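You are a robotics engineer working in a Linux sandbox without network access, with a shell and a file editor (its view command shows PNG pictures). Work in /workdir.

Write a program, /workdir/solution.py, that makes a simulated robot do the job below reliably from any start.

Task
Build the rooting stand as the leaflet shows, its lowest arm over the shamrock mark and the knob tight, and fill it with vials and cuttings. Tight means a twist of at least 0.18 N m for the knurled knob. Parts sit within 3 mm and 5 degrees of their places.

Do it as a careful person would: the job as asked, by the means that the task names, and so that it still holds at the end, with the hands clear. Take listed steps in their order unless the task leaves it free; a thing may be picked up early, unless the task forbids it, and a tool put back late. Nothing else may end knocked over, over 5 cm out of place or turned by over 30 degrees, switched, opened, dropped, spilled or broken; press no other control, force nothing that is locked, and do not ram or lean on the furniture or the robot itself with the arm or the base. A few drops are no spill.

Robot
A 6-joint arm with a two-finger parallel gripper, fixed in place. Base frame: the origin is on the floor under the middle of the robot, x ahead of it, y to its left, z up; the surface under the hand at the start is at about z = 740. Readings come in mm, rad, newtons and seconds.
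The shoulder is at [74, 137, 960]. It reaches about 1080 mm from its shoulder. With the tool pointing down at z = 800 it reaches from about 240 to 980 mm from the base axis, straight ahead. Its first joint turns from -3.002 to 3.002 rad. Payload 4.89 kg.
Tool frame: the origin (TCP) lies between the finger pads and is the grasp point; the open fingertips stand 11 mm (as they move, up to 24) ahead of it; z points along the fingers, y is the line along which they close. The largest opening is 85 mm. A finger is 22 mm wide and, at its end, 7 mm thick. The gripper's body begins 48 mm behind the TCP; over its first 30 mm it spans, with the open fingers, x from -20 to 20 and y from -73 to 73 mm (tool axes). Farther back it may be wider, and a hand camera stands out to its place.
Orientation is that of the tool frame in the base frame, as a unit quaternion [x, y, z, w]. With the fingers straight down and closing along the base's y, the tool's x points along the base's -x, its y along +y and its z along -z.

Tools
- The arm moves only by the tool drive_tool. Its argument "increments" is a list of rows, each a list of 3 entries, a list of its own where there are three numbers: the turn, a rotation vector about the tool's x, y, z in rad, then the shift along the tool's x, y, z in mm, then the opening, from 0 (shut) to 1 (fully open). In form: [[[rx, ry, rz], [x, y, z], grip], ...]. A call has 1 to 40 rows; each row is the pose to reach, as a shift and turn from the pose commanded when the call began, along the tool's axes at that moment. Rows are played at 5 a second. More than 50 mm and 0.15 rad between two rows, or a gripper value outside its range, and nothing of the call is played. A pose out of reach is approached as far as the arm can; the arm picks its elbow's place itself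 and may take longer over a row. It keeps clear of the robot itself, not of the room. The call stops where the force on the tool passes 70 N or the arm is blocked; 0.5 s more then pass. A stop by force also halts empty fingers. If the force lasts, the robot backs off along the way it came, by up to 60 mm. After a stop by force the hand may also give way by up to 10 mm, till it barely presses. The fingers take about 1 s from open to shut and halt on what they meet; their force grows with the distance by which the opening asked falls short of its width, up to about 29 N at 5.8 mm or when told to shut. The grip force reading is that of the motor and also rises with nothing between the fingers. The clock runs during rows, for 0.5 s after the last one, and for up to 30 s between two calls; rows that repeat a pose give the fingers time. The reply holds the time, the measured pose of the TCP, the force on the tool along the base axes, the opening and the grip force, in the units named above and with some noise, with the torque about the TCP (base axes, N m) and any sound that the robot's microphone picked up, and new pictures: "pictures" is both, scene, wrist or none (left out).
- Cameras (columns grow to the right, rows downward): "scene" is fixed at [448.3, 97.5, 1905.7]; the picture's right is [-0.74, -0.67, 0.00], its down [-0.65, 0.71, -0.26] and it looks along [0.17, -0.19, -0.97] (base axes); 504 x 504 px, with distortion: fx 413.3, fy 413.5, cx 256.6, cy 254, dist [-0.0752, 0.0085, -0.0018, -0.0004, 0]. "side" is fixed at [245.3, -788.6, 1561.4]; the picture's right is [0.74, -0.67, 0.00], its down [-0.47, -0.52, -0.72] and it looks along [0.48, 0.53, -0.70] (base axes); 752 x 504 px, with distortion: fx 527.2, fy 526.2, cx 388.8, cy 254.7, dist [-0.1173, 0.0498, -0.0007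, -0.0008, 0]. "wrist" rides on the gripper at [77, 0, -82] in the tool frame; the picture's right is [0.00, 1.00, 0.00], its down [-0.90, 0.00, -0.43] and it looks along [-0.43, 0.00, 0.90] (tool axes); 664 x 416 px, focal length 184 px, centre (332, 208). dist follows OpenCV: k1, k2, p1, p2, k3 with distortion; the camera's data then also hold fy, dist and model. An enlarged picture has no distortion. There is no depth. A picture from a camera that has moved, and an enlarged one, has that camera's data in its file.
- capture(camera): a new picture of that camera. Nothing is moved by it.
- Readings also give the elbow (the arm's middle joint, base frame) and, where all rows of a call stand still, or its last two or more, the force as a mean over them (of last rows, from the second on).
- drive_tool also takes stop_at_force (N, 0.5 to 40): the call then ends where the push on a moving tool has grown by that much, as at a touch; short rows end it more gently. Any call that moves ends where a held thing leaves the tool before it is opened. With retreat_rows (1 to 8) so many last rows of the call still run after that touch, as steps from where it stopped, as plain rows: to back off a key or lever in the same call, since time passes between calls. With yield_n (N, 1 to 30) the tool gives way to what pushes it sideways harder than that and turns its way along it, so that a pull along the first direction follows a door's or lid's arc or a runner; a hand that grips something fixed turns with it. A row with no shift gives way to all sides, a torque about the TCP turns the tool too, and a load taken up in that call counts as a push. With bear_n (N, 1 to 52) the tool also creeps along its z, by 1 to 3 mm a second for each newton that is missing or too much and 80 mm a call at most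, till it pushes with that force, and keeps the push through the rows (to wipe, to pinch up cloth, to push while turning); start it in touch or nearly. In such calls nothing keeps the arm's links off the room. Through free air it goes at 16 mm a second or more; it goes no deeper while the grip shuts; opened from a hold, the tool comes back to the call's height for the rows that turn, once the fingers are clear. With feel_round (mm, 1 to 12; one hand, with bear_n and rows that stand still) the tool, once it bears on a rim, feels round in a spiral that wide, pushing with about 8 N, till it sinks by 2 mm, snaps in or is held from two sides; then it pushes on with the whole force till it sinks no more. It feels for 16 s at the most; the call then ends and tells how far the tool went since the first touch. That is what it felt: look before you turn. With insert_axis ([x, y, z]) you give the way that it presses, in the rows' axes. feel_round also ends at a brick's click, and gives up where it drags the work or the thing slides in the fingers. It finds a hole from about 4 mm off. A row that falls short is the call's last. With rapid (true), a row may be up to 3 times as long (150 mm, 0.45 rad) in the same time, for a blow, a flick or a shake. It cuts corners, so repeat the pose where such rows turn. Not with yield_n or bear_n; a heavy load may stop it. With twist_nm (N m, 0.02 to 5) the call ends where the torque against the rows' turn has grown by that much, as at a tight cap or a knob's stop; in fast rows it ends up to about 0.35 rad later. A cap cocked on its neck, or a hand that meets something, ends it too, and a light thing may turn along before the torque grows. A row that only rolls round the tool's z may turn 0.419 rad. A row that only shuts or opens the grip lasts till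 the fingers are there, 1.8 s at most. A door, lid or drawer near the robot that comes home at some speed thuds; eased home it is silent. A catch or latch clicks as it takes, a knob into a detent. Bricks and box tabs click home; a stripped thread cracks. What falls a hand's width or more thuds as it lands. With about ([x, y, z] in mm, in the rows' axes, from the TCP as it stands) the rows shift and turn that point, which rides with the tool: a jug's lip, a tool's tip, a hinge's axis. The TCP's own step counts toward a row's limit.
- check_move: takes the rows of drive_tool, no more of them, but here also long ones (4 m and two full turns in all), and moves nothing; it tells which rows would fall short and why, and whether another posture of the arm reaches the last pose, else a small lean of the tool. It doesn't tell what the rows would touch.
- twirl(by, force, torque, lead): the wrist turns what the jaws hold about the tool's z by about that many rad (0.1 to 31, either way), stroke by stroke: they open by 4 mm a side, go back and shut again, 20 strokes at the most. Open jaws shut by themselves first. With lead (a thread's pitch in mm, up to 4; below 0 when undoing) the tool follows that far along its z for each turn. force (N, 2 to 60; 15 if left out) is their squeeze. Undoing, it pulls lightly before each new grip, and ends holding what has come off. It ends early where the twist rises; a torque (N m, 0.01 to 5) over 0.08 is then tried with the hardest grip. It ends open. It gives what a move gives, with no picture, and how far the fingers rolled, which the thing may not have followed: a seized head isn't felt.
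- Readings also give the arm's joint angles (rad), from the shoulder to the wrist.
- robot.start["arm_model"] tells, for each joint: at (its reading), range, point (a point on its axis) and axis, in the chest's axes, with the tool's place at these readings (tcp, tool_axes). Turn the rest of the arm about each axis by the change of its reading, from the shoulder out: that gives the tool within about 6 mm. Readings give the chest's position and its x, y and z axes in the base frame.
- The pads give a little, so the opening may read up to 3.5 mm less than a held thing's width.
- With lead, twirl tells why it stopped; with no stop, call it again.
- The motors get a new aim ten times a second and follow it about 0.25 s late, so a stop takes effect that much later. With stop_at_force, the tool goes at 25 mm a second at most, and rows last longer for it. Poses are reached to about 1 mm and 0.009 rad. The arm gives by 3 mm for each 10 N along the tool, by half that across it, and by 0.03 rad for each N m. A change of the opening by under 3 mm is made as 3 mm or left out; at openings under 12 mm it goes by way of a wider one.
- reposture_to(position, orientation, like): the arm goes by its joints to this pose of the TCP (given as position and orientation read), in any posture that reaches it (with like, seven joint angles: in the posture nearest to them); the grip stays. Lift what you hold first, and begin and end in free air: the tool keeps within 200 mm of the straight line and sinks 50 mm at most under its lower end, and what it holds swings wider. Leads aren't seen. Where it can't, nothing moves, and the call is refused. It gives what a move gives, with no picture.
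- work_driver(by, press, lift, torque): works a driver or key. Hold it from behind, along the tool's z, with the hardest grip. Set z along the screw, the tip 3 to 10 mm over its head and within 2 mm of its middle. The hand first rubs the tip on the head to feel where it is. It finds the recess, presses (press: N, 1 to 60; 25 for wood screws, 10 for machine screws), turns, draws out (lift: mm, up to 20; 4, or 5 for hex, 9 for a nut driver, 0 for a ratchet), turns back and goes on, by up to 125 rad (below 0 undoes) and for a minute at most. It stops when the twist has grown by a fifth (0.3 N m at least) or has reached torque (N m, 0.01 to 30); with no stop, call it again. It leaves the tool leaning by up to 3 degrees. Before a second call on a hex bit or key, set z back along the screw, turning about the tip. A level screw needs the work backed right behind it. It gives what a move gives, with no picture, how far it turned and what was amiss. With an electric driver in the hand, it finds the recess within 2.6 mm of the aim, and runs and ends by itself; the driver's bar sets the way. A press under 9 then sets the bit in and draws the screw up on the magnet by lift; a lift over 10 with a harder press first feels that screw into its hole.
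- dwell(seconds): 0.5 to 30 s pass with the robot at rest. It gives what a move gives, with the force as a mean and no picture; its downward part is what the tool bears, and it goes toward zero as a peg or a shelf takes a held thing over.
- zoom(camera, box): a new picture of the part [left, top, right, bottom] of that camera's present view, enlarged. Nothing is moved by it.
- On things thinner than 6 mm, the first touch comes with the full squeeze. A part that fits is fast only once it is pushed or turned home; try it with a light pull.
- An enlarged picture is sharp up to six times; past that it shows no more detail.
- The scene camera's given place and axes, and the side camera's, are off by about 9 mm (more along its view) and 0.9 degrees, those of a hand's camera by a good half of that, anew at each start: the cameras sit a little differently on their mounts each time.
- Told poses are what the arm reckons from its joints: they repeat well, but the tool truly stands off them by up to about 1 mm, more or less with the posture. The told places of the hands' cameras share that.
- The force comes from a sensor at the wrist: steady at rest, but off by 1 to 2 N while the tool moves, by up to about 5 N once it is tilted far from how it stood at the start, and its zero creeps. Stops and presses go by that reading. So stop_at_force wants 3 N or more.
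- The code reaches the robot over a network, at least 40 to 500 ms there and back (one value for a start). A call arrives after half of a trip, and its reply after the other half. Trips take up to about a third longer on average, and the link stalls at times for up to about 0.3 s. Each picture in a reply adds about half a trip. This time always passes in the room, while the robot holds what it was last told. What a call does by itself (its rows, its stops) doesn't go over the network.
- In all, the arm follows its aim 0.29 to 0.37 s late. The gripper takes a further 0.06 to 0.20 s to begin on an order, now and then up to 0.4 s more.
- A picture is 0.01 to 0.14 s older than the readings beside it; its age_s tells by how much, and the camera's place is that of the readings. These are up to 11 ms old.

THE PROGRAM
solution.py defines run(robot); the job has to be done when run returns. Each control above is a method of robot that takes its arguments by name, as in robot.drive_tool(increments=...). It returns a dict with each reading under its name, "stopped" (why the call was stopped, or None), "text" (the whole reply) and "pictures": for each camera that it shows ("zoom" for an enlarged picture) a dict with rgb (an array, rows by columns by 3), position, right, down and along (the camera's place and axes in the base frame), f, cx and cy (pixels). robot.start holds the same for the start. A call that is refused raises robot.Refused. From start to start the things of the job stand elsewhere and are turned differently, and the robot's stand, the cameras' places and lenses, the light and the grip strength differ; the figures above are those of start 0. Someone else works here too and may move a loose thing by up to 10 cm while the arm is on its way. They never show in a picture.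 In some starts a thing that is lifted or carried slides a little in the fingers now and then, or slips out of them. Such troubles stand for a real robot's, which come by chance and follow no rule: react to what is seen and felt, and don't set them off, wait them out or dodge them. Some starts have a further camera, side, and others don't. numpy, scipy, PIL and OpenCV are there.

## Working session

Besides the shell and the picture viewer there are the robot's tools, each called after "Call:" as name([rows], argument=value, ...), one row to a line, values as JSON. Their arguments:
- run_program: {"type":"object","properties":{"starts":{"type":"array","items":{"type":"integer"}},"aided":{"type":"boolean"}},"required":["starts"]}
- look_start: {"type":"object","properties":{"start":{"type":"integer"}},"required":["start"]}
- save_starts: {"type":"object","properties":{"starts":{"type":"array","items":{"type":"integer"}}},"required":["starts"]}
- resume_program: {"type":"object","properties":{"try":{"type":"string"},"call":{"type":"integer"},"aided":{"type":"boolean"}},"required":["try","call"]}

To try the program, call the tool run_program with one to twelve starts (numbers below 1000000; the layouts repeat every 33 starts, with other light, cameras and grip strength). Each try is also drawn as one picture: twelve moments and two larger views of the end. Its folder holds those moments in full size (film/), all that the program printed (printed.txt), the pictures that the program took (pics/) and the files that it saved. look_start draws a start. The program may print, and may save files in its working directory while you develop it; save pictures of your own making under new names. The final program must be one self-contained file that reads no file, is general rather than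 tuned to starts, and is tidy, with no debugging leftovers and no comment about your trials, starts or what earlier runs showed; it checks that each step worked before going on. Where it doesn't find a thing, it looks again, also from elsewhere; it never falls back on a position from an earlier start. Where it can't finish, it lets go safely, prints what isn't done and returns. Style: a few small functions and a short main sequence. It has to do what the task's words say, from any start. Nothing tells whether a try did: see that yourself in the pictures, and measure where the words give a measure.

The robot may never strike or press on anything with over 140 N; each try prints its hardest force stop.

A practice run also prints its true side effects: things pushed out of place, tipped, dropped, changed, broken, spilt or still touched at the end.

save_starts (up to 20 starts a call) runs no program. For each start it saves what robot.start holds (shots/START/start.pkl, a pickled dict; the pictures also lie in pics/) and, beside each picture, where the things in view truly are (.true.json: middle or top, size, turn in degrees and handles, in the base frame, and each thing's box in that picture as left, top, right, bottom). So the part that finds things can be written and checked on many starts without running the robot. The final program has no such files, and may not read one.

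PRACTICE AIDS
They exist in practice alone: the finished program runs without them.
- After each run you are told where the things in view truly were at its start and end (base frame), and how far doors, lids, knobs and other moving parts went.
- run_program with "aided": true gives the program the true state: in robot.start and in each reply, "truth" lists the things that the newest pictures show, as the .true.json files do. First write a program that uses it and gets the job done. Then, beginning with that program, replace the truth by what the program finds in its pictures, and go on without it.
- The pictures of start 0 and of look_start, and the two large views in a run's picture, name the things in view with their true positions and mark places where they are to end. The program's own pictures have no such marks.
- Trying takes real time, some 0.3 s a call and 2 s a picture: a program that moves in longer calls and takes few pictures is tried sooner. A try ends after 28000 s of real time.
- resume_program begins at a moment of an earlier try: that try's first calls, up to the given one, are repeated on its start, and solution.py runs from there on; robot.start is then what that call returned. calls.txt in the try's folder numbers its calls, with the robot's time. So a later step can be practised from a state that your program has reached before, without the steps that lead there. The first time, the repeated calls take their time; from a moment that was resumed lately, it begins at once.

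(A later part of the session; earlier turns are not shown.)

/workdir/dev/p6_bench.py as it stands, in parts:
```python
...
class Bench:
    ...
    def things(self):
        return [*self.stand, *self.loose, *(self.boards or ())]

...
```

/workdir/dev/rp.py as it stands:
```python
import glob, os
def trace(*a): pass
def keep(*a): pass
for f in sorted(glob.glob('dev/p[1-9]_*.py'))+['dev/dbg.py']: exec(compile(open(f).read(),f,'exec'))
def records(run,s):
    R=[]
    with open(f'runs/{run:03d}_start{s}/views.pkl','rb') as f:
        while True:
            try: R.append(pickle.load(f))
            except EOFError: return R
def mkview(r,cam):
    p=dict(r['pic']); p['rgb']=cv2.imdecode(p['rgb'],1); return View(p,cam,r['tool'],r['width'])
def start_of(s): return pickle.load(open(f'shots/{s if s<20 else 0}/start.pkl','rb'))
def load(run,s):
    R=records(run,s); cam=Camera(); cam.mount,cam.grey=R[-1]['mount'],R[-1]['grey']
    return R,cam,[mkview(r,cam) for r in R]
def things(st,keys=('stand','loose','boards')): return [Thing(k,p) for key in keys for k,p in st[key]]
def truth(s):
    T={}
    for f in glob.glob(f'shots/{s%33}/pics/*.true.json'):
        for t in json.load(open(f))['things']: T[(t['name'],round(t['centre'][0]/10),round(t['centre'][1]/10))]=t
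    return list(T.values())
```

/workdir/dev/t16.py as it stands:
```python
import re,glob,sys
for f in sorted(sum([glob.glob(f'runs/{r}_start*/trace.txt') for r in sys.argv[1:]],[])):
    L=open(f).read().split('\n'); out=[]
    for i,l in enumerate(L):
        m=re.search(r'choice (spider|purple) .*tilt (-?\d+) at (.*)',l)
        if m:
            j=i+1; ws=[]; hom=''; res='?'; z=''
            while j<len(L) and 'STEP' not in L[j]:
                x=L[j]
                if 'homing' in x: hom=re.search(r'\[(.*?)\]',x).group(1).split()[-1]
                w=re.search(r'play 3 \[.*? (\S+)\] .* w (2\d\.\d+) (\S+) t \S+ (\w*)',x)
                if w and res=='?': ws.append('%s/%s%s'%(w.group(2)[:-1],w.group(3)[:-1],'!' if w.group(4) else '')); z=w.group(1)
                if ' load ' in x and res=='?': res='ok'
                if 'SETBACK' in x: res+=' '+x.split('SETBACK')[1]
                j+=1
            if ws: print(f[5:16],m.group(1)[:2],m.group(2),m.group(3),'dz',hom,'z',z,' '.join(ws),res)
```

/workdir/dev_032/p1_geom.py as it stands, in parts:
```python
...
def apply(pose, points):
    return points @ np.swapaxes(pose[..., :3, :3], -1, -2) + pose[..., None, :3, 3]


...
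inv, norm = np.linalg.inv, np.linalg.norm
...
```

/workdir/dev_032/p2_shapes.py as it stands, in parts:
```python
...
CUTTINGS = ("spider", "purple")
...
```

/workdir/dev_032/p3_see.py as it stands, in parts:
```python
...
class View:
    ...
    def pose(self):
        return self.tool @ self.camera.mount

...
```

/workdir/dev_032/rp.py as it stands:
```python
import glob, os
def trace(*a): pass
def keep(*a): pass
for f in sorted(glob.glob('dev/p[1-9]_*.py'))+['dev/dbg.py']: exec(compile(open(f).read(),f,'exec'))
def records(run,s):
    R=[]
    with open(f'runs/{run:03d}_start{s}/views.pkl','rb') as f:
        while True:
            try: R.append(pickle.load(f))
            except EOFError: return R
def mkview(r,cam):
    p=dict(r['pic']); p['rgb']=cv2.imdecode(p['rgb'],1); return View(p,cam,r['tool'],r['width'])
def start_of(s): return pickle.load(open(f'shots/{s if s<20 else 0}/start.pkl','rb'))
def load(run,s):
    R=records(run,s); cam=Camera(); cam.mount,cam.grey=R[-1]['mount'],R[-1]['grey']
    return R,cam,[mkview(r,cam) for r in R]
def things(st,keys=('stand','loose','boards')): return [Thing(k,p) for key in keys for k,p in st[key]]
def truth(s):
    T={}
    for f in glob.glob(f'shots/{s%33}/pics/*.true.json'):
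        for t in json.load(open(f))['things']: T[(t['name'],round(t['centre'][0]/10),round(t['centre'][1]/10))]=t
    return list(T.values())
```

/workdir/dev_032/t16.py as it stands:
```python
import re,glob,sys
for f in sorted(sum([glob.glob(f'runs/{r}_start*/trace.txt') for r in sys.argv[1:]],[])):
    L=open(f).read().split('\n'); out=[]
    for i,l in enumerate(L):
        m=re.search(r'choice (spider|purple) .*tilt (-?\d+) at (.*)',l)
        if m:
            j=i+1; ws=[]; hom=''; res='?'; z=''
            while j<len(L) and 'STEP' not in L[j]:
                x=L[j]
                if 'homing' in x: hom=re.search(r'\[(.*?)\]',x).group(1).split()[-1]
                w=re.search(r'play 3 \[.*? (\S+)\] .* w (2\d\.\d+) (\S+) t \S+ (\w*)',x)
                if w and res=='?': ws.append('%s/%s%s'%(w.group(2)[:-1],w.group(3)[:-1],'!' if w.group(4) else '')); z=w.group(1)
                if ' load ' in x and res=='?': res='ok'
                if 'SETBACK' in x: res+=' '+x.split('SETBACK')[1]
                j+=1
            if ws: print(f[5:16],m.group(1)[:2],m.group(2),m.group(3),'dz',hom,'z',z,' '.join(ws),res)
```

View /workdir/pics/a.png

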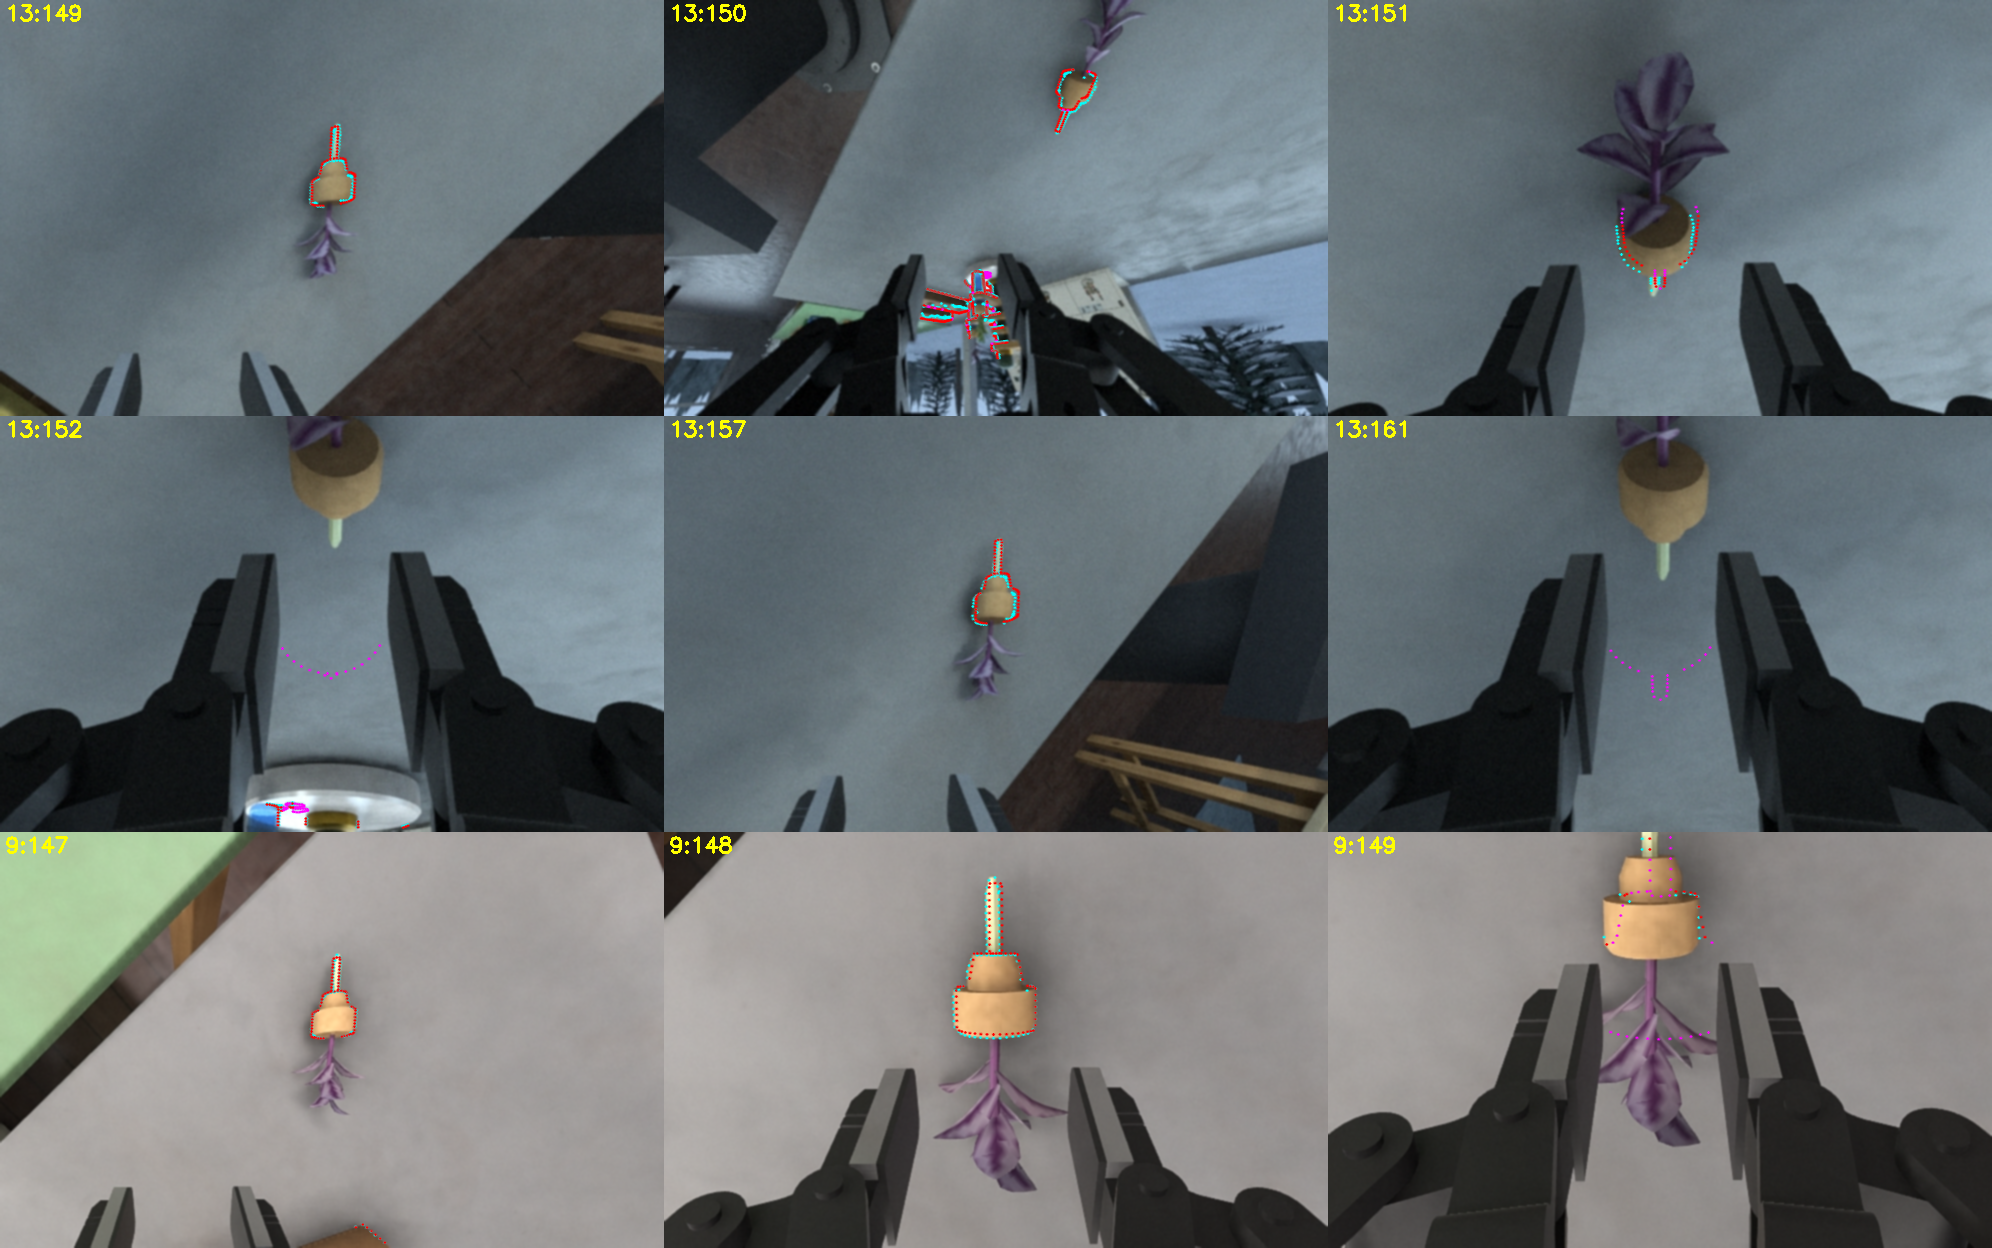

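```bash
cd /workdir && for r in 016 017 018 019 020 021 022 023 024; do d=$(ls -d runs/${r}_*); echo "== $d $(grep -o 'self.shut = .*\|SHUT[A-Z]* = .*' $d/solution.py | head -1)"; head -c 600 $d/printed.txt; done; for d in runs/02[56]_*; do echo "$d $(grep -o 'self.shut = .*' $d/solution.py | head -1) $(grep -o 'fetch(bench, step, .*' $d/solution.py | tail -1)"; done; python3 dev/t16.py 025 026
```

```text
== runs/016_start7 self.shut = width - (4 if kind in CUTTINGS else 9)
done
== runs/017_start7 
== runs/018_start7 self.shut = width - (4 if kind in CUTTINGS else 9)
spider (890, 257) 2 asked 21 22.1 2.6 [0.  0.6 0.5] 0.0
spider (890, 257) 2 asked 17 19.6 8.2 [0.  0.5 1.2] 0.0
purple (484, 408) 32 asked 34 34.4 0.0 [0.3 0.4 0.5] 0.0
purple (484, 408) 32 asked 28 27.7 0.0 [0.7 0.3 0.6] 0.0
purple (484, 408) 32 asked 22 22.4 1.3 [-0.3  0.6  3.1] 0.0
spider (557, 191) 32 asked 34 33.9 0.1 [0.  0.  0.9] 0.0
spider (557, 191) 32 asked 28 28.0 0.0 [-0.1  0.1  0.8] 0.0
spider (557, 191) 32 asked 22 22.4 2.0 [0.  0.1 1.1] 0.0
purple (850, 403) 2 asked 19.5 21.6 6.4 [0.2 1.5 0.4] 0.3
Traceback (most recent call last):
done
== runs/020_start7 self.shut = width - (4.5 if kind in CUTTINGS else 9)
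== runs/021_start7 self.shut = width - (4.5 if kind in CUTTINGS else 9)
== runs/022_start7 self.shut = width - (4.5 if kind in CUTTINGS else 9)
22.1 3.3 [553.0, 193.3, 772.2] None
== runs/023_start7 self.shut = width - (4.5 if kind in CUTTINGS else 9)
cutting at (557, 191) tilt -63 (29, 21.5, 21.5) [13.  0. 23.]
  moved [ 0. -1.  0.] off [ 0.   1.4 -1.8] 29.1/0.0 22.4/4.1 22.4/4.4 F 1.1 
  moved [-0.  1.  0.] off [ 1.8 -0.6 -0.4] 29.1/0.0 22.4/3.9 22.4/4.0 F 0.5 
  moved [ 0. -0.  1.] off [ 1.3 -0.3  0.2] 29.1/0.1 22.4/4.0 22.4/4.0 F 0.3 
  moved [0. 0. 1.] off [-1.9  0.8  0.2] 29.1/0.1 23.5/3.0! 24.1/5.4! F 0.3 
  moved [-1.  1.  3.] off [-0.7  0.9 -1. ] 28.8/0.2 22.1/2.8 22.1/2.4 F 1.4 
  moved [-1.  2.  1.] off [-0.2 -1.1 -0.5] 28.8/0.0 22.1/0.4! 22.4/1.6 F 0.6 
  moved [ 0. -1.  0.] off [-1.2 -0.7  1.3] 28.8/0.1 22.1/2.2 22.1/1.6 F 1.1 == runs/024_start7 self.shut = width - (4.5 if kind in CUTTINGS else 9)
runs/025_start1 self.shut = width - (4.5 if kind in CUTTINGS else 9) 
runs/025_start3 self.shut = width - (4.5 if kind in CUTTINGS else 9) 
runs/025_start6 self.shut = width - (4.5 if kind in CUTTINGS else 9) 
runs/025_start7 self.shut = width - (4.5 if kind in CUTTINGS else 9) 
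runs/026_start1 self.shut = width - (4.5 if kind in CUTTINGS else 9) 
runs/026_start13 self.shut = width - (4.5 if kind in CUTTINGS else 9) 
runs/026_start14 self.shut = width - (4.5 if kind in CUTTINGS else 9) 
runs/026_start7 self.shut = width - (4.5 if kind in CUTTINGS else 9) 
```

```bash
cd /workdir && python3 dev/t16.py 033 | grep "start9\|start13\|start8"; grep -v "view " runs/033_start9/trace.txt | sed -n '/STEP 18 purple 0/,/STEP 18 purple 2/p' | sed -e 's/miss.*F \[/F [/' | cut -c1-150 | grep -v map
```

```text
033_start13 sp -72 [14.0, 0.0, 20.0] dz 1.33 z 770.70 25.0/0.6 25.0/0.6 ok
033_start13 pu 81 [-14.0, 0.0, 17.0] dz 0.58 z 770.70 25.3/0.6 25.3/0.4 ok
033_start13 sp 63 [-13.0, 0.0, 23.0] dz 2.99 z 770.10 27.5/1.1! 25.3/0.4 25.3/0.7 ok
033_start13 pu 117 [-23.0, -0.0, 1.0] dz 0.28 z 774.80 25.3/0.2! 25.3/0.3 ok  the fingers are empty
033_start13 pu -117 [23.0, -0.0, 1.0] dz -0.86 z 775.40 24.3/1.0 24.3/0.5 ok
033_start13 pu 63 [-19.0, 0.0, 23.0] dz 4.7 z 773.20 24.0/0.0 24.0/0.1 ok  the fingers are empty
033_start13 pu 72 [-20.0, 0.0, 20.0] dz 7.65 z 775.40 24.0/0.1 24.0/0.1 ok  the fingers are empty
033_start8/ sp -63 [13.0, 0.0, 23.0] dz 2.83 z 770.30 24.9/0.8 24.9/0.6 ok
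033_start8/ pu -72 [14.0, 0.0, 20.0] dz 0.12 z 769.60 25.2/1.0 24.9/0.4 ok
033_start8/ sp 90 [-21.0, 0.0, 13.0] dz -0.48 z 774.30 25.2/0.8 25.2/0.0 ok  the fingers are empty
033_start8/ sp -81 [20.0, 0.0, 17.0] dz 0.98 z 774.20 25.2/0.9! 24.9/0.4 ok  the fingers are empty
033_start8/ sp -99 [22.0, 0.0, 9.0] dz -1.24 z 774.80 25.2/1.7! 25.2/0.8 ok
033_start8/ sp 81 [-14.0, 0.0, 17.0] dz -0.36 z 772.00 24.9/1.4 24.9/0.9 ok
033_start8/ pu -72 [14.0, 0.0, 20.0] dz 1.13 z 770.80 24.9/1.3 24.9/0.3 ok
033_start9/ sp -72 [14.0, 0.0, 20.0] dz 1.72 z 770.80 24.8/0.7 24.8/0.3 ok
033_start9/ pu -72 [14.0, 0.0, 20.0] dz 1.84 z 769.50 24.8/0.6 24.8/0.7 ok
033_start9/ sp -72 [17.0, 0.0, 20.0] dz 2.75 z 772.40 24.8/1.0 25.2/0.3 ok
033_start9/ pu 117 [-17.0, -0.0, 1.0] dz 1.51 z 770.80 25.6/0.7 25.2/1.4 ok
033_start9/ pu -72 [14.0, 0.0, 20.0] dz -0.26 z 770.20 24.8/0.0! 24.8/0.1 ok  the fingers are empty
033_start9/ pu 63 [-13.0, 0.0, 23.0] dz -2.04 z 769.30 24.8/0.2 24.8/0.4 ok  the fingers are empty
033_start9/ pu -90 [21.0, 0.0, 13.0] dz -0.83 z 773.30 24.8/0.1 24.8/0.4 ok  the fingers are empty
033_start9/ pu -45 [16.0, 0.0, 27.0] dz 4.28 z 771.20 24.8/0.0 24.8/0.1 ok  the fingers are empty
033_start9/ pu 54 [-15.0, 0.0, 25.0] dz 1.64 z 770.60 24.8/0.1 24.8/0.0 ok  the fingers are empty
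2039 STEP 18 purple 0
2042 choice purple [793.0, 677.0, 754.0] cost 13.58 grip 1.31 place inf tilt 117 at [-17.0, -0.0, 1.0]
2046   play 20 [611.70 597.30 858.50] F [1.0, 2.0, 0.1] T [-0.25 0.09 0.18] w 40.00 0.10 t 1317.90  
2048   play 15 [694.80 573.60 834.30] F [0.8, 0.6, 1.6] T [-0.16 0.11 0.09] w 40.00 0.00 t 1322.20  
2049 homing 0.82 0.82 [0.71, 0.99, 0.62] []
2050   play 6 [785.90 632.60 804.70] F [0.4, 0.3, 1.2] T [-0.12 0.03 0.08] w 40.00 0.00 t 1325.20  
2051 homing 0.86 0.86 [0.12, -0.42, 1.51] []
2051   play 4 [784.30 643.10 796.40] F [0.8, 0.4, 1.1] T [-0.10 0.10 0.09] w 40.00 0.00 t 1327.90  
2053   play 8 5 [789.50 659.10 771.00] F [0.7, 0.4, 1.5] T [-0.13 0.09 0.09] w 40.00 0.00 t 1330.70  
2054   play 3 [789.50 659.00 770.80] F [1.0, 0.5, 1.5] T [-0.14 0.13 0.10] w 25.60 0.70 t 1332.80  
2056   play 3 [789.50 659.10 770.80] F [0.6, 0.4, 1.6] T [-0.12 0.09 0.08] w 25.20 1.40 t 1334.50  
2058   play 10 12 [789.20 659.20 815.90] F [1.0, 0.8, 0.9] T [-0.13 0.12 0.10] w 25.20 0.40 t 1337.60  
2059 load 0.91 0.91 [0.32, -0.37, 0.51] [-0.2, 1.28, 0.4]
2060 put down purple [593.65, 127.65, 753.47] 0.01
2061   route 8 0.44 24.54 [27.07, 34.15]
2067   play 27 [592.70 127.20 818.10] F [1.0, 1.2, 1.0] T [-0.20 0.09 0.12] w 25.20 0.20 t 1345.80  
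2071   play 20 4 [593.50 126.60 766.10] F [1.2, 1.7, 1.5] T [-0.21 0.07 0.12] w 25.20 1.20 t 1350.80 stopped in row 20: the held thing left the tool; 
2072 load 0.65 0.65 [0.62, 0.4, -0.41] [0.2, 0.13, -0.42]
2073   play 3 4 [593.40 126.60 766.10] F [0.8, 1.8, 1.5] T [-0.21 0.04 0.10] w 25.20 0.60 t 1353.00 stopped in row 3: the force on the tool changed by
2074   play 3 [593.40 126.60 766.10] F [0.9, 1.3, 1.4] T [-0.24 0.08 0.11] w 48.00 0.00 t 1355.20  
2075   play 3 [593.40 126.60 766.10] F [1.1, 1.1, 1.0] T [-0.19 0.11 0.13] w 48.00 0.00 t 1357.00  
2076   play 7 [593.70 101.80 803.80] F [1.2, 1.2, 0.1] T [-0.14 0.13 0.13] w 48.00 0.10 t 1359.50  
2078   play 8 [560.60 32.90 985.00] F [1.1, 1.0, 1.2] T [-0.19 0.12 0.14] w 48.00 0.10 t 1362.40  
2080   play 11 [567.20 232.10 996.90] F [0.0, -0.2, -0.9] T [0.03 -0.03 0.00] w 48.00 0.10 t 1366.50  
2083   play 15 [506.70 118.60 996.20] F [0.3, 1.1, -0.7] T [-0.14 0.03 0.00] w 48.00 0.00 t 1371.50  
2085   play 15 [620.60 57.70 996.50] F [-0.2, 0.4, -1.4] T [-0.06 -0.05 -0.01] w 48.00 0.00 t 1376.40  
2088 STEP 18 purple 1
2088 choice purple [592.0, 146.0, 756.0] cost 0.99 grip 0.86 place 0.10 tilt -72 at [14.0, 0.0, 20.0]
2091   play 9 [685.30 231.20 881.00] F [-0.2, 0.1, -0.6] T [-0.03 -0.04 0.00] w 40.00 0.10 t 1382.40  
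2091 homing 0.92 0.93 [-0.89, -0.28, -1.57] []
2093   play 9 [591.10 155.00 812.70] F [-0.4, 0.6, -0.4] T [-0.09 -0.07 0.00] w 40.00 0.00 t 1386.10  
2093 homing 0.89 0.85 [-0.45, 0.13, -0.26] []
2094   play 3 [593.10 154.50 799.00] F [-0.2, 0.3, -1.0] T [-0.06 -0.03 0.00] w 40.00 0.00 t 1388.60  
2095   play 8 5 [592.20 147.40 770.50] F [-0.2, 0.8, -1.0] T [-0.16 -0.03 0.01] w 40.00 0.00 t 1391.40  
2097   play 3 [592.30 147.10 770.10] F [-0.1, 0.5, -0.5] T [-0.09 -0.03 0.00] w 24.80 0.00 t 1393.60 stopped in row 3: the held thing left the tool; t
2098   play 3 [592.40 147.10 770.20] F [0.0, 0.7, -0.5] T [-0.13 -0.01 0.00] w 24.80 0.10 t 1395.50  
2099   play 9 12 [592.20 147.30 814.70] F [-0.2, 0.4, -1.8] T [-0.13 -0.04 -0.02] w 24.80 0.10 t 1398.40  
2100 load 0.14 0.14 [-0.22, -0.03, -0.05] [0.01, -0.01, -0.02]
2100 SETBACK the fingers are empty
2100 STEP 18 purple 2
```

```bash
cd /workdir && for r in 022 023 024; do d=$(ls -d runs/${r}_*); echo "== $d"; sed -n '/^def run/,$p' $d/solution.py | head -40; cat $d/printed.txt | cut -c1-140 | head -40; done; ls runs/023_start7 runs/025_start1; grep -n "width - \|shut" runs/026_start1/solution.py
```

```text
== runs/022_start7
def run(robot):
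    print(robot.start["width"], robot.start["finger_force"], robot.start["position"], robot.start["stopped"])
22.1 3.3 [553.0, 193.3, 772.2] None
== runs/023_start7
def run(robot):
    global _BENCH
    import glob, json, os
    run_, s, done = json.load(open('/workdir/dev/resume.json'))
    R = []
    with open(f'/workdir/runs/{run_:03d}_start{s}/views.pkl', 'rb') as f:
        while True:
            try: R.append(pickle.load(f))
            except EOFError: break
    first = pickle.load(open(f'/workdir/shots/{s}/start.pkl', 'rb'))
    class Proxy:
        start = {**first, **{k: v for k, v in robot.start.items() if k in ('position', 'orientation', 'width', 'force', 'finger_force')}}
        def __getattr__(self, k): return getattr(robot, k)
    bench = _BENCH = Bench(Hand(Proxy())); hand = bench.hand; st = R[-1]['state']
    hand.camera.mount, hand.camera.grey = R[-1]['mount'], R[-1]['grey']; bench.level = st['level']
    bench.stand, bench.loose, bench.boards = ([Thing(k, p) for k, p in st[key]] for key in ('stand', 'loose', 'boards'))
    for t in bench.things: t.support = .8
    g = np.stack(grid(np.arange(-250, 251, 30), np.arange(-250, 251, 30), [0]), -1); bench.spots = g + bench.centre
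    bench.stand = bench.stand[:1]; steps = leaflet_steps(bench.stand[0])
    for step in steps[:done]:
        step.thing = Thing(step.kind, step.target); bench.stand.append(step.thing)
    hand.opening = hand.width; hand.move(backed(hand.pose), step=10)
    SEED, JITTER = 1, (2, 1.5, 2.5)
    PLAN = [((557,191), -63, (29, 21.5, 21.5), 12), ((890,257), 81, (29, 21.5, 21.5), 12), ((850,403), -72, (29, 21.5, 21.5), 12), ((484,408), 90, (29, 21.5, 21.5), 12)]
    rng = np.random.default_rng(SEED)
    for where, tilt, asks, cycles in PLAN:
        thing = min((t for t in bench.loose if t.kind in CUTTINGS), key=lambda t: norm(t.middle[:2] - where))
        hold = HOLDS[thing.kind]
        grip = hold.grips[[j for j, g in enumerate(hold.grips) if abs(bearing([-g[2, 2], g[2, 0]]) - tilt) < 2][0]]
        print("cutting at", where, "tilt", tilt, asks, grip[:3, 3].round())
        for n in range(cycles):
            frames = frames_of(thing)
            thing.pose = frames[pick_costs(bench, bench.room(without=thing), hold, frames @ grip, -3).argmin()]
            hand.opening = hold.opening
            bench.travel(backed(thing.pose @ grip))
            before = thing.pose
            fit(thing, [hand.shoot(thing.middle, 60)], (8, 8, .5, 5, 5, 15), bench.things, (6, 3, 2, 1))
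            moved = unscrew(inv(before) @ thing.pose)
            off = rng.uniform(-1, 1, 3) * JITTER
            tool = thing.pose @ shift(*off) @ grip
cutting at (557, 191) tilt -63 (29, 21.5, 21.5) [13.  0. 23.]
  moved [ 0. -1.  0.] off [ 0.   1.4 -1.8] 29.1/0.0 22.4/4.1 22.4/4.4 F 1.1 
  moved [-0.  1.  0.] off [ 1.8 -0.6 -0.4] 29.1/0.0 22.4/3.9 22.4/4.0 F 0.5 
  moved [ 0. -0.  1.] off [ 1.3 -0.3  0.2] 29.1/0.1 22.4/4.0 22.4/4.0 F 0.3 
  moved [0. 0. 1.] off [-1.9  0.8  0.2] 29.1/0.1 23.5/3.0! 24.1/5.4! F 0.3 
  moved [-1.  1.  3.] off [-0.7  0.9 -1. ] 28.8/0.2 22.1/2.8 22.1/2.4 F 1.4 
  moved [-1.  2.  1.] off [-0.2 -1.1 -0.5] 28.8/0.0 22.1/0.4! 22.4/1.6 F 0.6 
  moved [ 0. -1.  0.] off [-1.2 -0.7  1.3] 28.8/0.1 22.1/2.2 22.1/1.6 F 1.1 
  moved [-1.  1.  3.] off [-0.9 -0.   2.4] 28.3/0.1 22.4/2.3 23.2/2.9! F -0.2 
  moved [-2.  1.  3.] off [1.8 0.7 0.2] 29.1/0.1 22.1/2.1 22.1/2.0 F 1.1 
  moved [1. 1. 0.] off [-0.9 -1.   2.3] 28.8/0.0 23.2/3.5! 22.1/1.8 F 0.8 
  moved [1. 0. 3.] off [ 0.1 -1.2  0.6] 28.8/0.2 22.1/2.9 22.1/2.1 F 0.3 
  moved [-1. -1.  2.] off [1.1 0.3 2.1] 28.8/0.1 23.2/3.7! 22.4/1.2 F 0.7 
cutting at (890, 257) tilt 81 (29, 21.5, 21.5) [-14.   0.  17.]
  moved [ 1. -1. -1.] off [-1.8  0.1 -0.2] 29.1/0.1 25.5/5.1! 22.7/3.2 F 0.9 
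  moved [0. 0. 0.] off [-1.8  0.4  1.8] 29.1/0.1 23.5/3.8! 23.5/3.1! F 0.4 
  moved [0. 1. 1.] off [ 0.4 -0.7  1.7] 29.1/0.2 22.4/2.2 22.1/0.6 F 0.5 
  moved [0. 0. 0.] off [0.  0.  1.3] 28.8/0.0 22.1/2.4 22.1/1.7 F 0.9 
  moved [0. 0. 1.] off [-1.4  1.   0.9] 29.7/0.0 22.4/1.1 22.4/1.1 F 0.2 
  moved [0. 1. 0.] off [ 1.1 -0.9  1.5] 29.1/0.1 22.1/1.8 22.1/2.0 F 0.4 
  moved [ 0. -1.  0.] off [-1.2 -1.3  1.8] 28.8/0.0 24.4/1.1! 23.2/3.8! F 0.3 
  moved [ 0. -1.  0.] off [ 1.4  1.1 -0.1] 29.7/0.1 22.4/2.2 22.4/1.6 F 0.5 
  moved [0. 2. 1.] off [-0.9 -1.5  0.7] 29.1/0.1 22.4/2.4 22.1/1.6 F 0.0 
  moved [ 0. -1.  1.] off [ 0.9  1.  -1.1] 28.3/0.1 22.4/1.8 22.4/1.4 F 0.5 
  moved [0. 1. 0.] off [-1.1  0.4  1.5] 29.1/0.0 22.4/2.0 22.1/1.5 F 0.6 
  moved [-0.  0. -0.] off [ 1.9 -1.  -0.1] 28.8/0.2 22.1/2.1 22.1/1.7 F 0.6 
cutting at (850, 403) tilt -72 (29, 21.5, 21.5) [14.  0. 20.]
  moved [ 0.  0. -0.] off [ 1.6 -0.2  0.4] 29.7/0.0 23.2/5.0! 22.4/1.7 F 0.6 
  moved [-0. -1.  1.] off [-1.9  0.5  2.1] 29.1/0.1 22.1/1.5 22.1/1.0 F 0.5 
  moved [-0.  1.  1.] off [1.3 1.2 0.8] 28.8/0.0 21.6/2.3 21.6/2.2 F 0.4 
  moved [-0.  0.  0.] off [-1.   0.8 -1.4] 29.7/0.1 22.4/1.7 22.4/2.0 F 1.3 
  moved [ 0.  0. -0.] off [ 1.3 -1.3  1.6] 28.8/0.0 22.1/1.8 22.1/1.5 F 1.1 
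  moved [-0. -2.  1.] off [-1.3 -0.4 -0.9] 28.3/0.1 22.4/1.5 22.4/2.0 F -0.1 
  moved [-1. -1.  0.] off [ 0.8 -1.  -0.5] 29.1/0.1 22.4/2.0 22.1/2.0 F 1.0 
  moved [ 0. -2.  0.] off [-2.  -0.7 -0.4] 28.8/0.2 22.1/2.1 21.6/2.1 F 1.2 
  moved [ 0. -0.  0.] off [-1.6  0.4 -0.6] 29.1/0.0 22.4/2.3 22.4/1.1 F 0.8 
  moved [-0.  0.  0.] off [ 0.9  0.5 -0.3] 28.8/0.2 22.1/2.0 22.1/1.3 F 0.9 
  moved [ 0. -0. -0.] off [1.5 0.4 1.6] 28.3/0.1 22.4/1.5 23.2/4.0! F 0.6 
  moved [ 0. -0. -0.] off [-0.6  0.1 -1.5] 29.1/0.2 22.4/1.6 22.4/1.8 F 0.8 
cutting at (484, 408) tilt 90 (29, 21.5, 21.5) [-15.   0.  13.]
== runs/024_start7
def run(robot):
    global _BENCH
    import glob, json, os
    run_, s, done = json.load(open('/workdir/dev/resume.json'))
    R = []
    with open(f'/workdir/runs/{run_:03d}_start{s}/views.pkl', 'rb') as f:
        while True:
            try: R.append(pickle.load(f))
            except EOFError: break
    first = pickle.load(open(f'/workdir/shots/{s}/start.pkl', 'rb'))
    class Proxy:
        start = {**first, **{k: v for k, v in robot.start.items() if k in ('position', 'orientation', 'width', 'force', 'finger_force')}}
        def __getattr__(self, k): return getattr(robot, k)
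    bench = _BENCH = Bench(Hand(Proxy())); hand = bench.hand; st = R[-1]['state']
    hand.camera.mount, hand.camera.grey = R[-1]['mount'], R[-1]['grey']; bench.level = st['level']
    bench.stand, bench.loose, bench.boards = ([Thing(k, p) for k, p in st[key]] for key in ('stand', 'loose', 'boards'))
    for t in bench.things: t.support = .8
    g = np.stack(grid(np.arange(-250, 251, 30), np.arange(-250, 251, 30), [0]), -1); bench.spots = g + bench.centre
    bench.stand = bench.stand[:1]; steps = leaflet_steps(bench.stand[0])
    for step in steps[:done]:
        step.thing = Thing(step.kind, step.target); bench.stand.append(step.thing)
    hand.opening = hand.width; hand.move(backed(hand.pose), step=10)
    SEED, JITTER = 1, (2, 1.5, 2.5)
    PLAN = [((557,191), -63, (29.5, 26.5, 23.3, 23.3), 14), ((890,257), 81, (30.5, 27.5, 24.2, 24.2), 14), ((850,403), -72, (30.5, 27.5, 24.2, 24.2), 14), ((484,408), 90, (29.5, 26.5, 23.3, 23.3), 14)]
    rng = np.random.default_rng(SEED)
    for where, tilt, asks, cycles in PLAN:
        thing = min((t for t in bench.loose if t.kind in CUTTINGS), key=lambda t: norm(t.middle[:2] - where))
        hold = HOLDS[thing.kind]
        grip = hold.grips[[j for j, g in enumerate(hold.grips) if abs(bearing([-g[2, 2], g[2, 0]]) - tilt) < 2][0]]
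        trace("CYC cutting at", where, "tilt", tilt, asks, grip[:3, 3].round())
        for n in range(cycles):
            frames = frames_of(thing)
            thing.pose = frames[pick_costs(bench, bench.room(without=thing), hold, frames @ grip, -3).argmin()]
            hand.opening = hold.opening
            bench.travel(backed(thing.pose @ grip))
            before = thing.pose
            fit(thing, [hand.shoot(thing.middle, 60)], (8, 8, .5, 5, 5, 15), bench.things, (6, 3, 2, 1))
            moved = unscrew(inv(before) @ thing.pose)
            off = rng.uniform(-1, 1, 3) * JITTER
            tool = thing.pose @ shift(*off) @ grip
runs/023_start7:
calls.txt
film
film.png
pics
printed.txt
solution.py
trace.txt
views.pkl

runs/025_start1:
calls.txt
cyc.jsonl
film
film.png
pics
printed.txt
solution.py
trace.txt
views.pkl
776:            if abs(self.width - before) < 1:
1071:        self.shut = width - (4.5 if kind in CUTTINGS else 9)
1215:        hand.set_fingers(hold.shut)
1216:    if not -5.5 < hand.width - hold.width < (30 if hold.askew else 3):
```

```bash
cd /workdir && sed -n '/^def run/,$p' runs/026_start1/solution.py | tail -42; for d in runs/02[56]_*; do echo $d; python3 - $d <<'EOF'
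import json,sys,collections
L=[json.loads(l) for l in open(sys.argv[1]+'/cyc.jsonl')]
print(len(L), str(L[0])[:400])
EOF
done
```

```text
    bench.get_bearings()
    rng = np.random.default_rng(int(abs(robot.start["position"][0]) * 10))
    out = open("cyc.jsonl", "w")
    zero = [0., 0., 0.]
    for num, thing in enumerate([t for t in bench.loose if t.kind in CUTTINGS]):
        hold = HOLDS[thing.kind]; ask = (24.0, 24.6)[num % 2]
        for n in range(7):
          try:
            _, t, frame, grip = choose_pick(bench, [thing], hold, None)
            if t is None: break
            thing.pose = frame; hand.opening = hold.opening
            bench.travel(backed(thing.pose @ grip))
            fit(thing, [hand.shoot(thing.middle, 60)], (8, 8, 3, 15, 15, 15), bench.things, (8, 6, 3, 2, 1))
            if thing.support < .5: hand.move(backed(hand.pose)); break
            tool = thing.pose @ grip
            hand.move(backed(tool, 15), step=15); hand.feel(tool, 4, 5)
            t0 = hand.drive([np.zeros(6)])["clock"]
            hand.opening = ask
            r = hand.drive([np.zeros(6)] * 2)
            log = [hand.width, hand.squeeze, bool(r["stopped"]), round(r["clock"] - t0, 2)]
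            start = hand.pose; load = Thing(thing.kind, inv(hand.pose) @ thing.pose)
            s1 = hand.play(line(start, raised(start, 45), 5), stop_at_force=12)
            log += [hand.width, hand.squeeze, bool(s1)]
            a = fit(Thing(thing.kind, hand.pose @ load.pose), [hand.shoot(hand.pose[:3, 3], 30, True)], (3, .3, 3, .5, 8, .5), reaches=(5, 3, 2, 1), held=True)
            p1 = inv(hand.pose) @ a.pose
            s2 = None
            if a.support > .4:
                high = bench.first_free([raised(start, 150) @ turn("y", k) for k in (60, -60, 40, -40, 0)], 20)
                if high is not None:
                    way = [raised(start, 45), raised(start, 150), high, raised(start, 150), raised(start, 45)]
                    s2 = hand.play([p for x, y in zip(way, way[1:]) for p in line(x, y, 45)] + [way[-1]] * 2)
                    if s2: hand.play(line(hand.pose, way[-1], 30))
            b = fit(Thing(thing.kind, hand.pose @ p1), [hand.shoot(hand.pose[:3, 3], 30, True)], (3, .3, 3, .5, 8, .5), reaches=(5, 3, 2, 1), held=True)
            p2 = inv(hand.pose) @ b.pose
            d1, d2 = unscrew(inv(load.pose) @ p1), unscrew(inv(p1) @ p2)
            out.write(json.dumps(dict(num=num, kind=thing.kind, at=thing.middle.round().tolist(), n=n, tilt=round(bearing([-grip[2, 2], grip[2, 0]])), ask=ask, log=log, s2=str(s2)[:60], end=[hand.width, hand.squeeze],
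                 a=[a.support, norm(d1[:3]), np.degrees(norm(d1[3:]))], b=[b.support, norm(d2[:3]), np.degrees(norm(d2[3:]))])) + "\n"); out.flush()
            hand.play(line(hand.pose, raised(start, 1), 5), stop_at_force=4)
            hand.set_fingers(40)
            hand.move(backed(hand.pose), step=15)
          except Setback as e:
            print(e)
runs/025_start1
72 {'num': 1, 'kind': 'spider', 'up': 0.16462634456665381, 'block': 0, 'n': 0, 'tilt': -54, 'off': [-3.8, -0.8, 2.5], 'ask': 19.5, 'prof': 2, 'log': [[19.9, 3.5, True, 3.0, -0.3], [19.7, 1.3, False, 1.4, -0.3]], 'touched': False}
runs/025_start3
54 {'num': 0, 'kind': 'purple', 'up': 0.1310879639145971, 'block': 0, 'n': 0, 'tilt': 90, 'off': [-2.5, -0.8, -1.9], 'ask': 19.5, 'prof': 0, 'log': [[21.7, 5.2, False, 2.0, 0.2], [21.7, 5.6, False, 1.6, -0.3]], 'touched': False}
runs/025_start6
96 {'num': 0, 'kind': 'purple', 'up': 0.05609338938037634, 'block': 0, 'n': 0, 'tilt': -108, 'off': [-1.9, 0.6, -4.4], 'ask': 23.0, 'prof': 3, 'log': [[24.0, 3.2, False, 4.5, 0.3], [24.0, 2.9, False, 1.4, 0.2]], 'touched': False}
runs/025_start7
120 {'num': 0, 'kind': 'spider', 'up': 0.08825101959818062, 'block': 0, 'n': 0, 'tilt': -90, 'off': [-1.8, -0.5, -4.8], 'ask': 19.5, 'prof': 2, 'log': [[21.6, 5.9, False, 3.7, 0.3], [21.6, 5.7, False, 1.6, 0.4]], 'touched': False}
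runs/026_start1
13 {'num': 1, 'kind': 'spider', 'at': [635.0, 243.0, 756.0], 'n': 0, 'tilt': 90, 'ask': 24.6, 'log': [24.0, 2.2, False, 1.8, 24.0, 2.4, False], 's2': 'None', 'end': [23.5, 2.5], 'a': [0.8179936851968702, 0.977509746848694, 0.8285778345100623], 'b': [0.8443814970224688, 0.30329886785051163, 0.0990458978932894]}
runs/026_start13
18 {'num': 0, 'kind': 'spider', 'at': [490.0, 215.0, 756.0], 'n': 0, 'tilt': 90, 'ask': 24.0, 'log': [25.0, 1.4, False, 1.5, 25.0, 1.2, False], 's2': 'None', 'end': [25.0, 1.3], 'a': [0.7421738159267788, 1.1819146425952027, 2.6055800739717956], 'b': [0.8744463755552778, 1.3585335212217013, 0.6125576310938297]}
runs/026_start14
1 {'num': 0, 'kind': 'spider', 'at': [436.0, -417.0, 774.0], 'n': 0, 'tilt': -72, 'ask': 24.0, 'log': [25.6, 3.4, True, 2.5, 24.4, 1.5, False], 's2': 'None', 'end': [24.4, 0.6], 'a': [0.7715572395348675, 2.5730788171683097, 5.850411535125522], 'b': [0.7786528538459894, 0.15548096070439926, 0.3117594881608529]}
runs/026_start7
22 {'num': 0, 'kind': 'spider', 'at': [557.0, 190.0, 756.0], 'n': 0, 'tilt': 90, 'ask': 24.0, 'log': [24.9, 1.5, False, 1.8, 24.9, 0.9, False], 's2': 'stopped in row 11: the held thing left the tool; the command', 'end': [24.1, 0.0], 'a': [0.9376541839305277, 1.9263811530638446, 2.2952070058681344], 'b': [0.0, 4.4551356223381596e-14, 2.7397778167396636e-14]}
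```

```bash
cd /workdir && cat > dev/t20.py <<'EOF'
exec(open('dev/t5.py').read())
np.set_printoptions(precision=1,suppress=True,linewidth=200)
for run,s in [(33,s) for s in (3,12,13,8,15,2,18,19,4,0,9,1)]+[(32,s) for s in (5,6,7,10,11,16)]:
    R=records(run,s); r=next(r for r in R if r["state"] and r["state"]["loose"]); st=r['state']; out=[]
    for t in things(st,('loose',)):
        if t.kind in CUTTINGS:
            low=apply(t.pose,t.shape.solids[0].corners)[:,2].min()-st['level']
            # closest pair of later homing views
            last=[x for x in R if x['load'] and x['load'][0]==t.kind and norm((x['tool']@x['load'][1])[:2,3]-t.pose[:2,3])<12]
            low2=apply(last[0]['tool']@last[0]['load'][1],t.shape.solids[0].corners)[:,2].min()-45-st['level'] if last else np.nan
            out.append('%s %.1f/%.1f t%d'%(t.kind[:2],low,low2,np.degrees(np.arcsin(t.pose[2,2]))))
    print(s,'level %.1f'%st['level'],' | '.join(out))
EOF
python3 dev/t20.py
```

```text
3 level 740.4 pu 0.3/0.5 t4 | sp -0.3/0.0 t5 | sp 0.1/0.0 t3 | pu 10.9/10.1 t35
12 level 740.4 pu 0.8/1.3 t7 | sp 2.2/1.2 t9 | pu 0.7/-0.6 t14 | sp 0.4/-0.0 t4
13 level 740.6 sp 1.4/0.8 t1 | pu 0.6/0.3 t4 | sp 0.8/2.1 t4 | pu 0.5/-0.4 t0
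8 level 740.7 sp 0.6/117.4 t11 | pu 0.9/0.7 t10 | sp -0.2/2.1 t4 | pu 0.4/0.3 t4 | pu 45.5/nan t67
15 level 739.8 sp 2.4/0.4 t10 | pu 1.4/0.6 t8 | sp -1.5/1.2 t3 | pu 1.4/1.9 t7
2 level 740.2 pu 1.0/0.7 t5 | sp 0.8/0.5 t9 | pu 0.8/0.2 t7 | sp 1.1/0.3 t5
18 level 740.1 sp 0.7/0.5 t12 | pu 0.5/1.0 t6 | sp 1.3/0.8 t6 | pu 0.4/0.7 t2
19 level 740.1 pu 1.5/-0.1 t4 | sp 0.9/1.3 t5 | sp 0.7/0.3 t14 | pu 2.3/0.8 t9
4 level 740.1 sp 1.0/nan t10 | pu 0.3/nan t1 | pu 8.7/nan t33 | sp -0.4/nan t5
0 level 740.2 sp 0.2/-0.0 t10 | pu 0.1/1.4 t8 | sp 1.0/-0.6 t7 | pu 0.3/-0.1 t6
9 level 740.6 pu 0.2/1.3 t2 | pu -0.6/0.6 t2 | sp 0.3/0.3 t1 | sp 0.7/0.2 t-17
1 level 740.6 pu 2.1/0.3 t2 | sp 1.7/1.0 t8 | pu 10.5/10.3 t34 | sp 1.1/0.3 t11
5 level 740.4 sp 1.2/0.9 t10 | pu 0.2/1.5 t5 | pu 1.4/-0.3 t3 | sp 1.2/nan t12
6 level 740.5 sp -1.3/1.3 t5 | sp 1.7/0.2 t9 | pu 1.3/0.5 t4 | pu 0.6/-0.7 t1
7 level 739.8 sp 0.1/0.2 t5 | pu 1.3/3.6 t7 | pu -0.2/-1.0 t0 | sp -0.4/1.8 t4
10 level 740.6 sp 1.9/2.0 t3 | pu 0.8/3.0 t4 | sp 0.6/0.1 t9 | pu -0.4/3.5 t0
11 level 740.7 sp 0.4/0.6 t8 | pu -0.2/3.0 t3 | sp 1.3/1.2 t11 | pu -0.0/-0.0 t3
16 level 739.2 sp 1.8/3.3 t6 | pu 1.0/1.0 t2 | pu 1.3/2.2 t6 | sp 41.6/41.2 t83
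```

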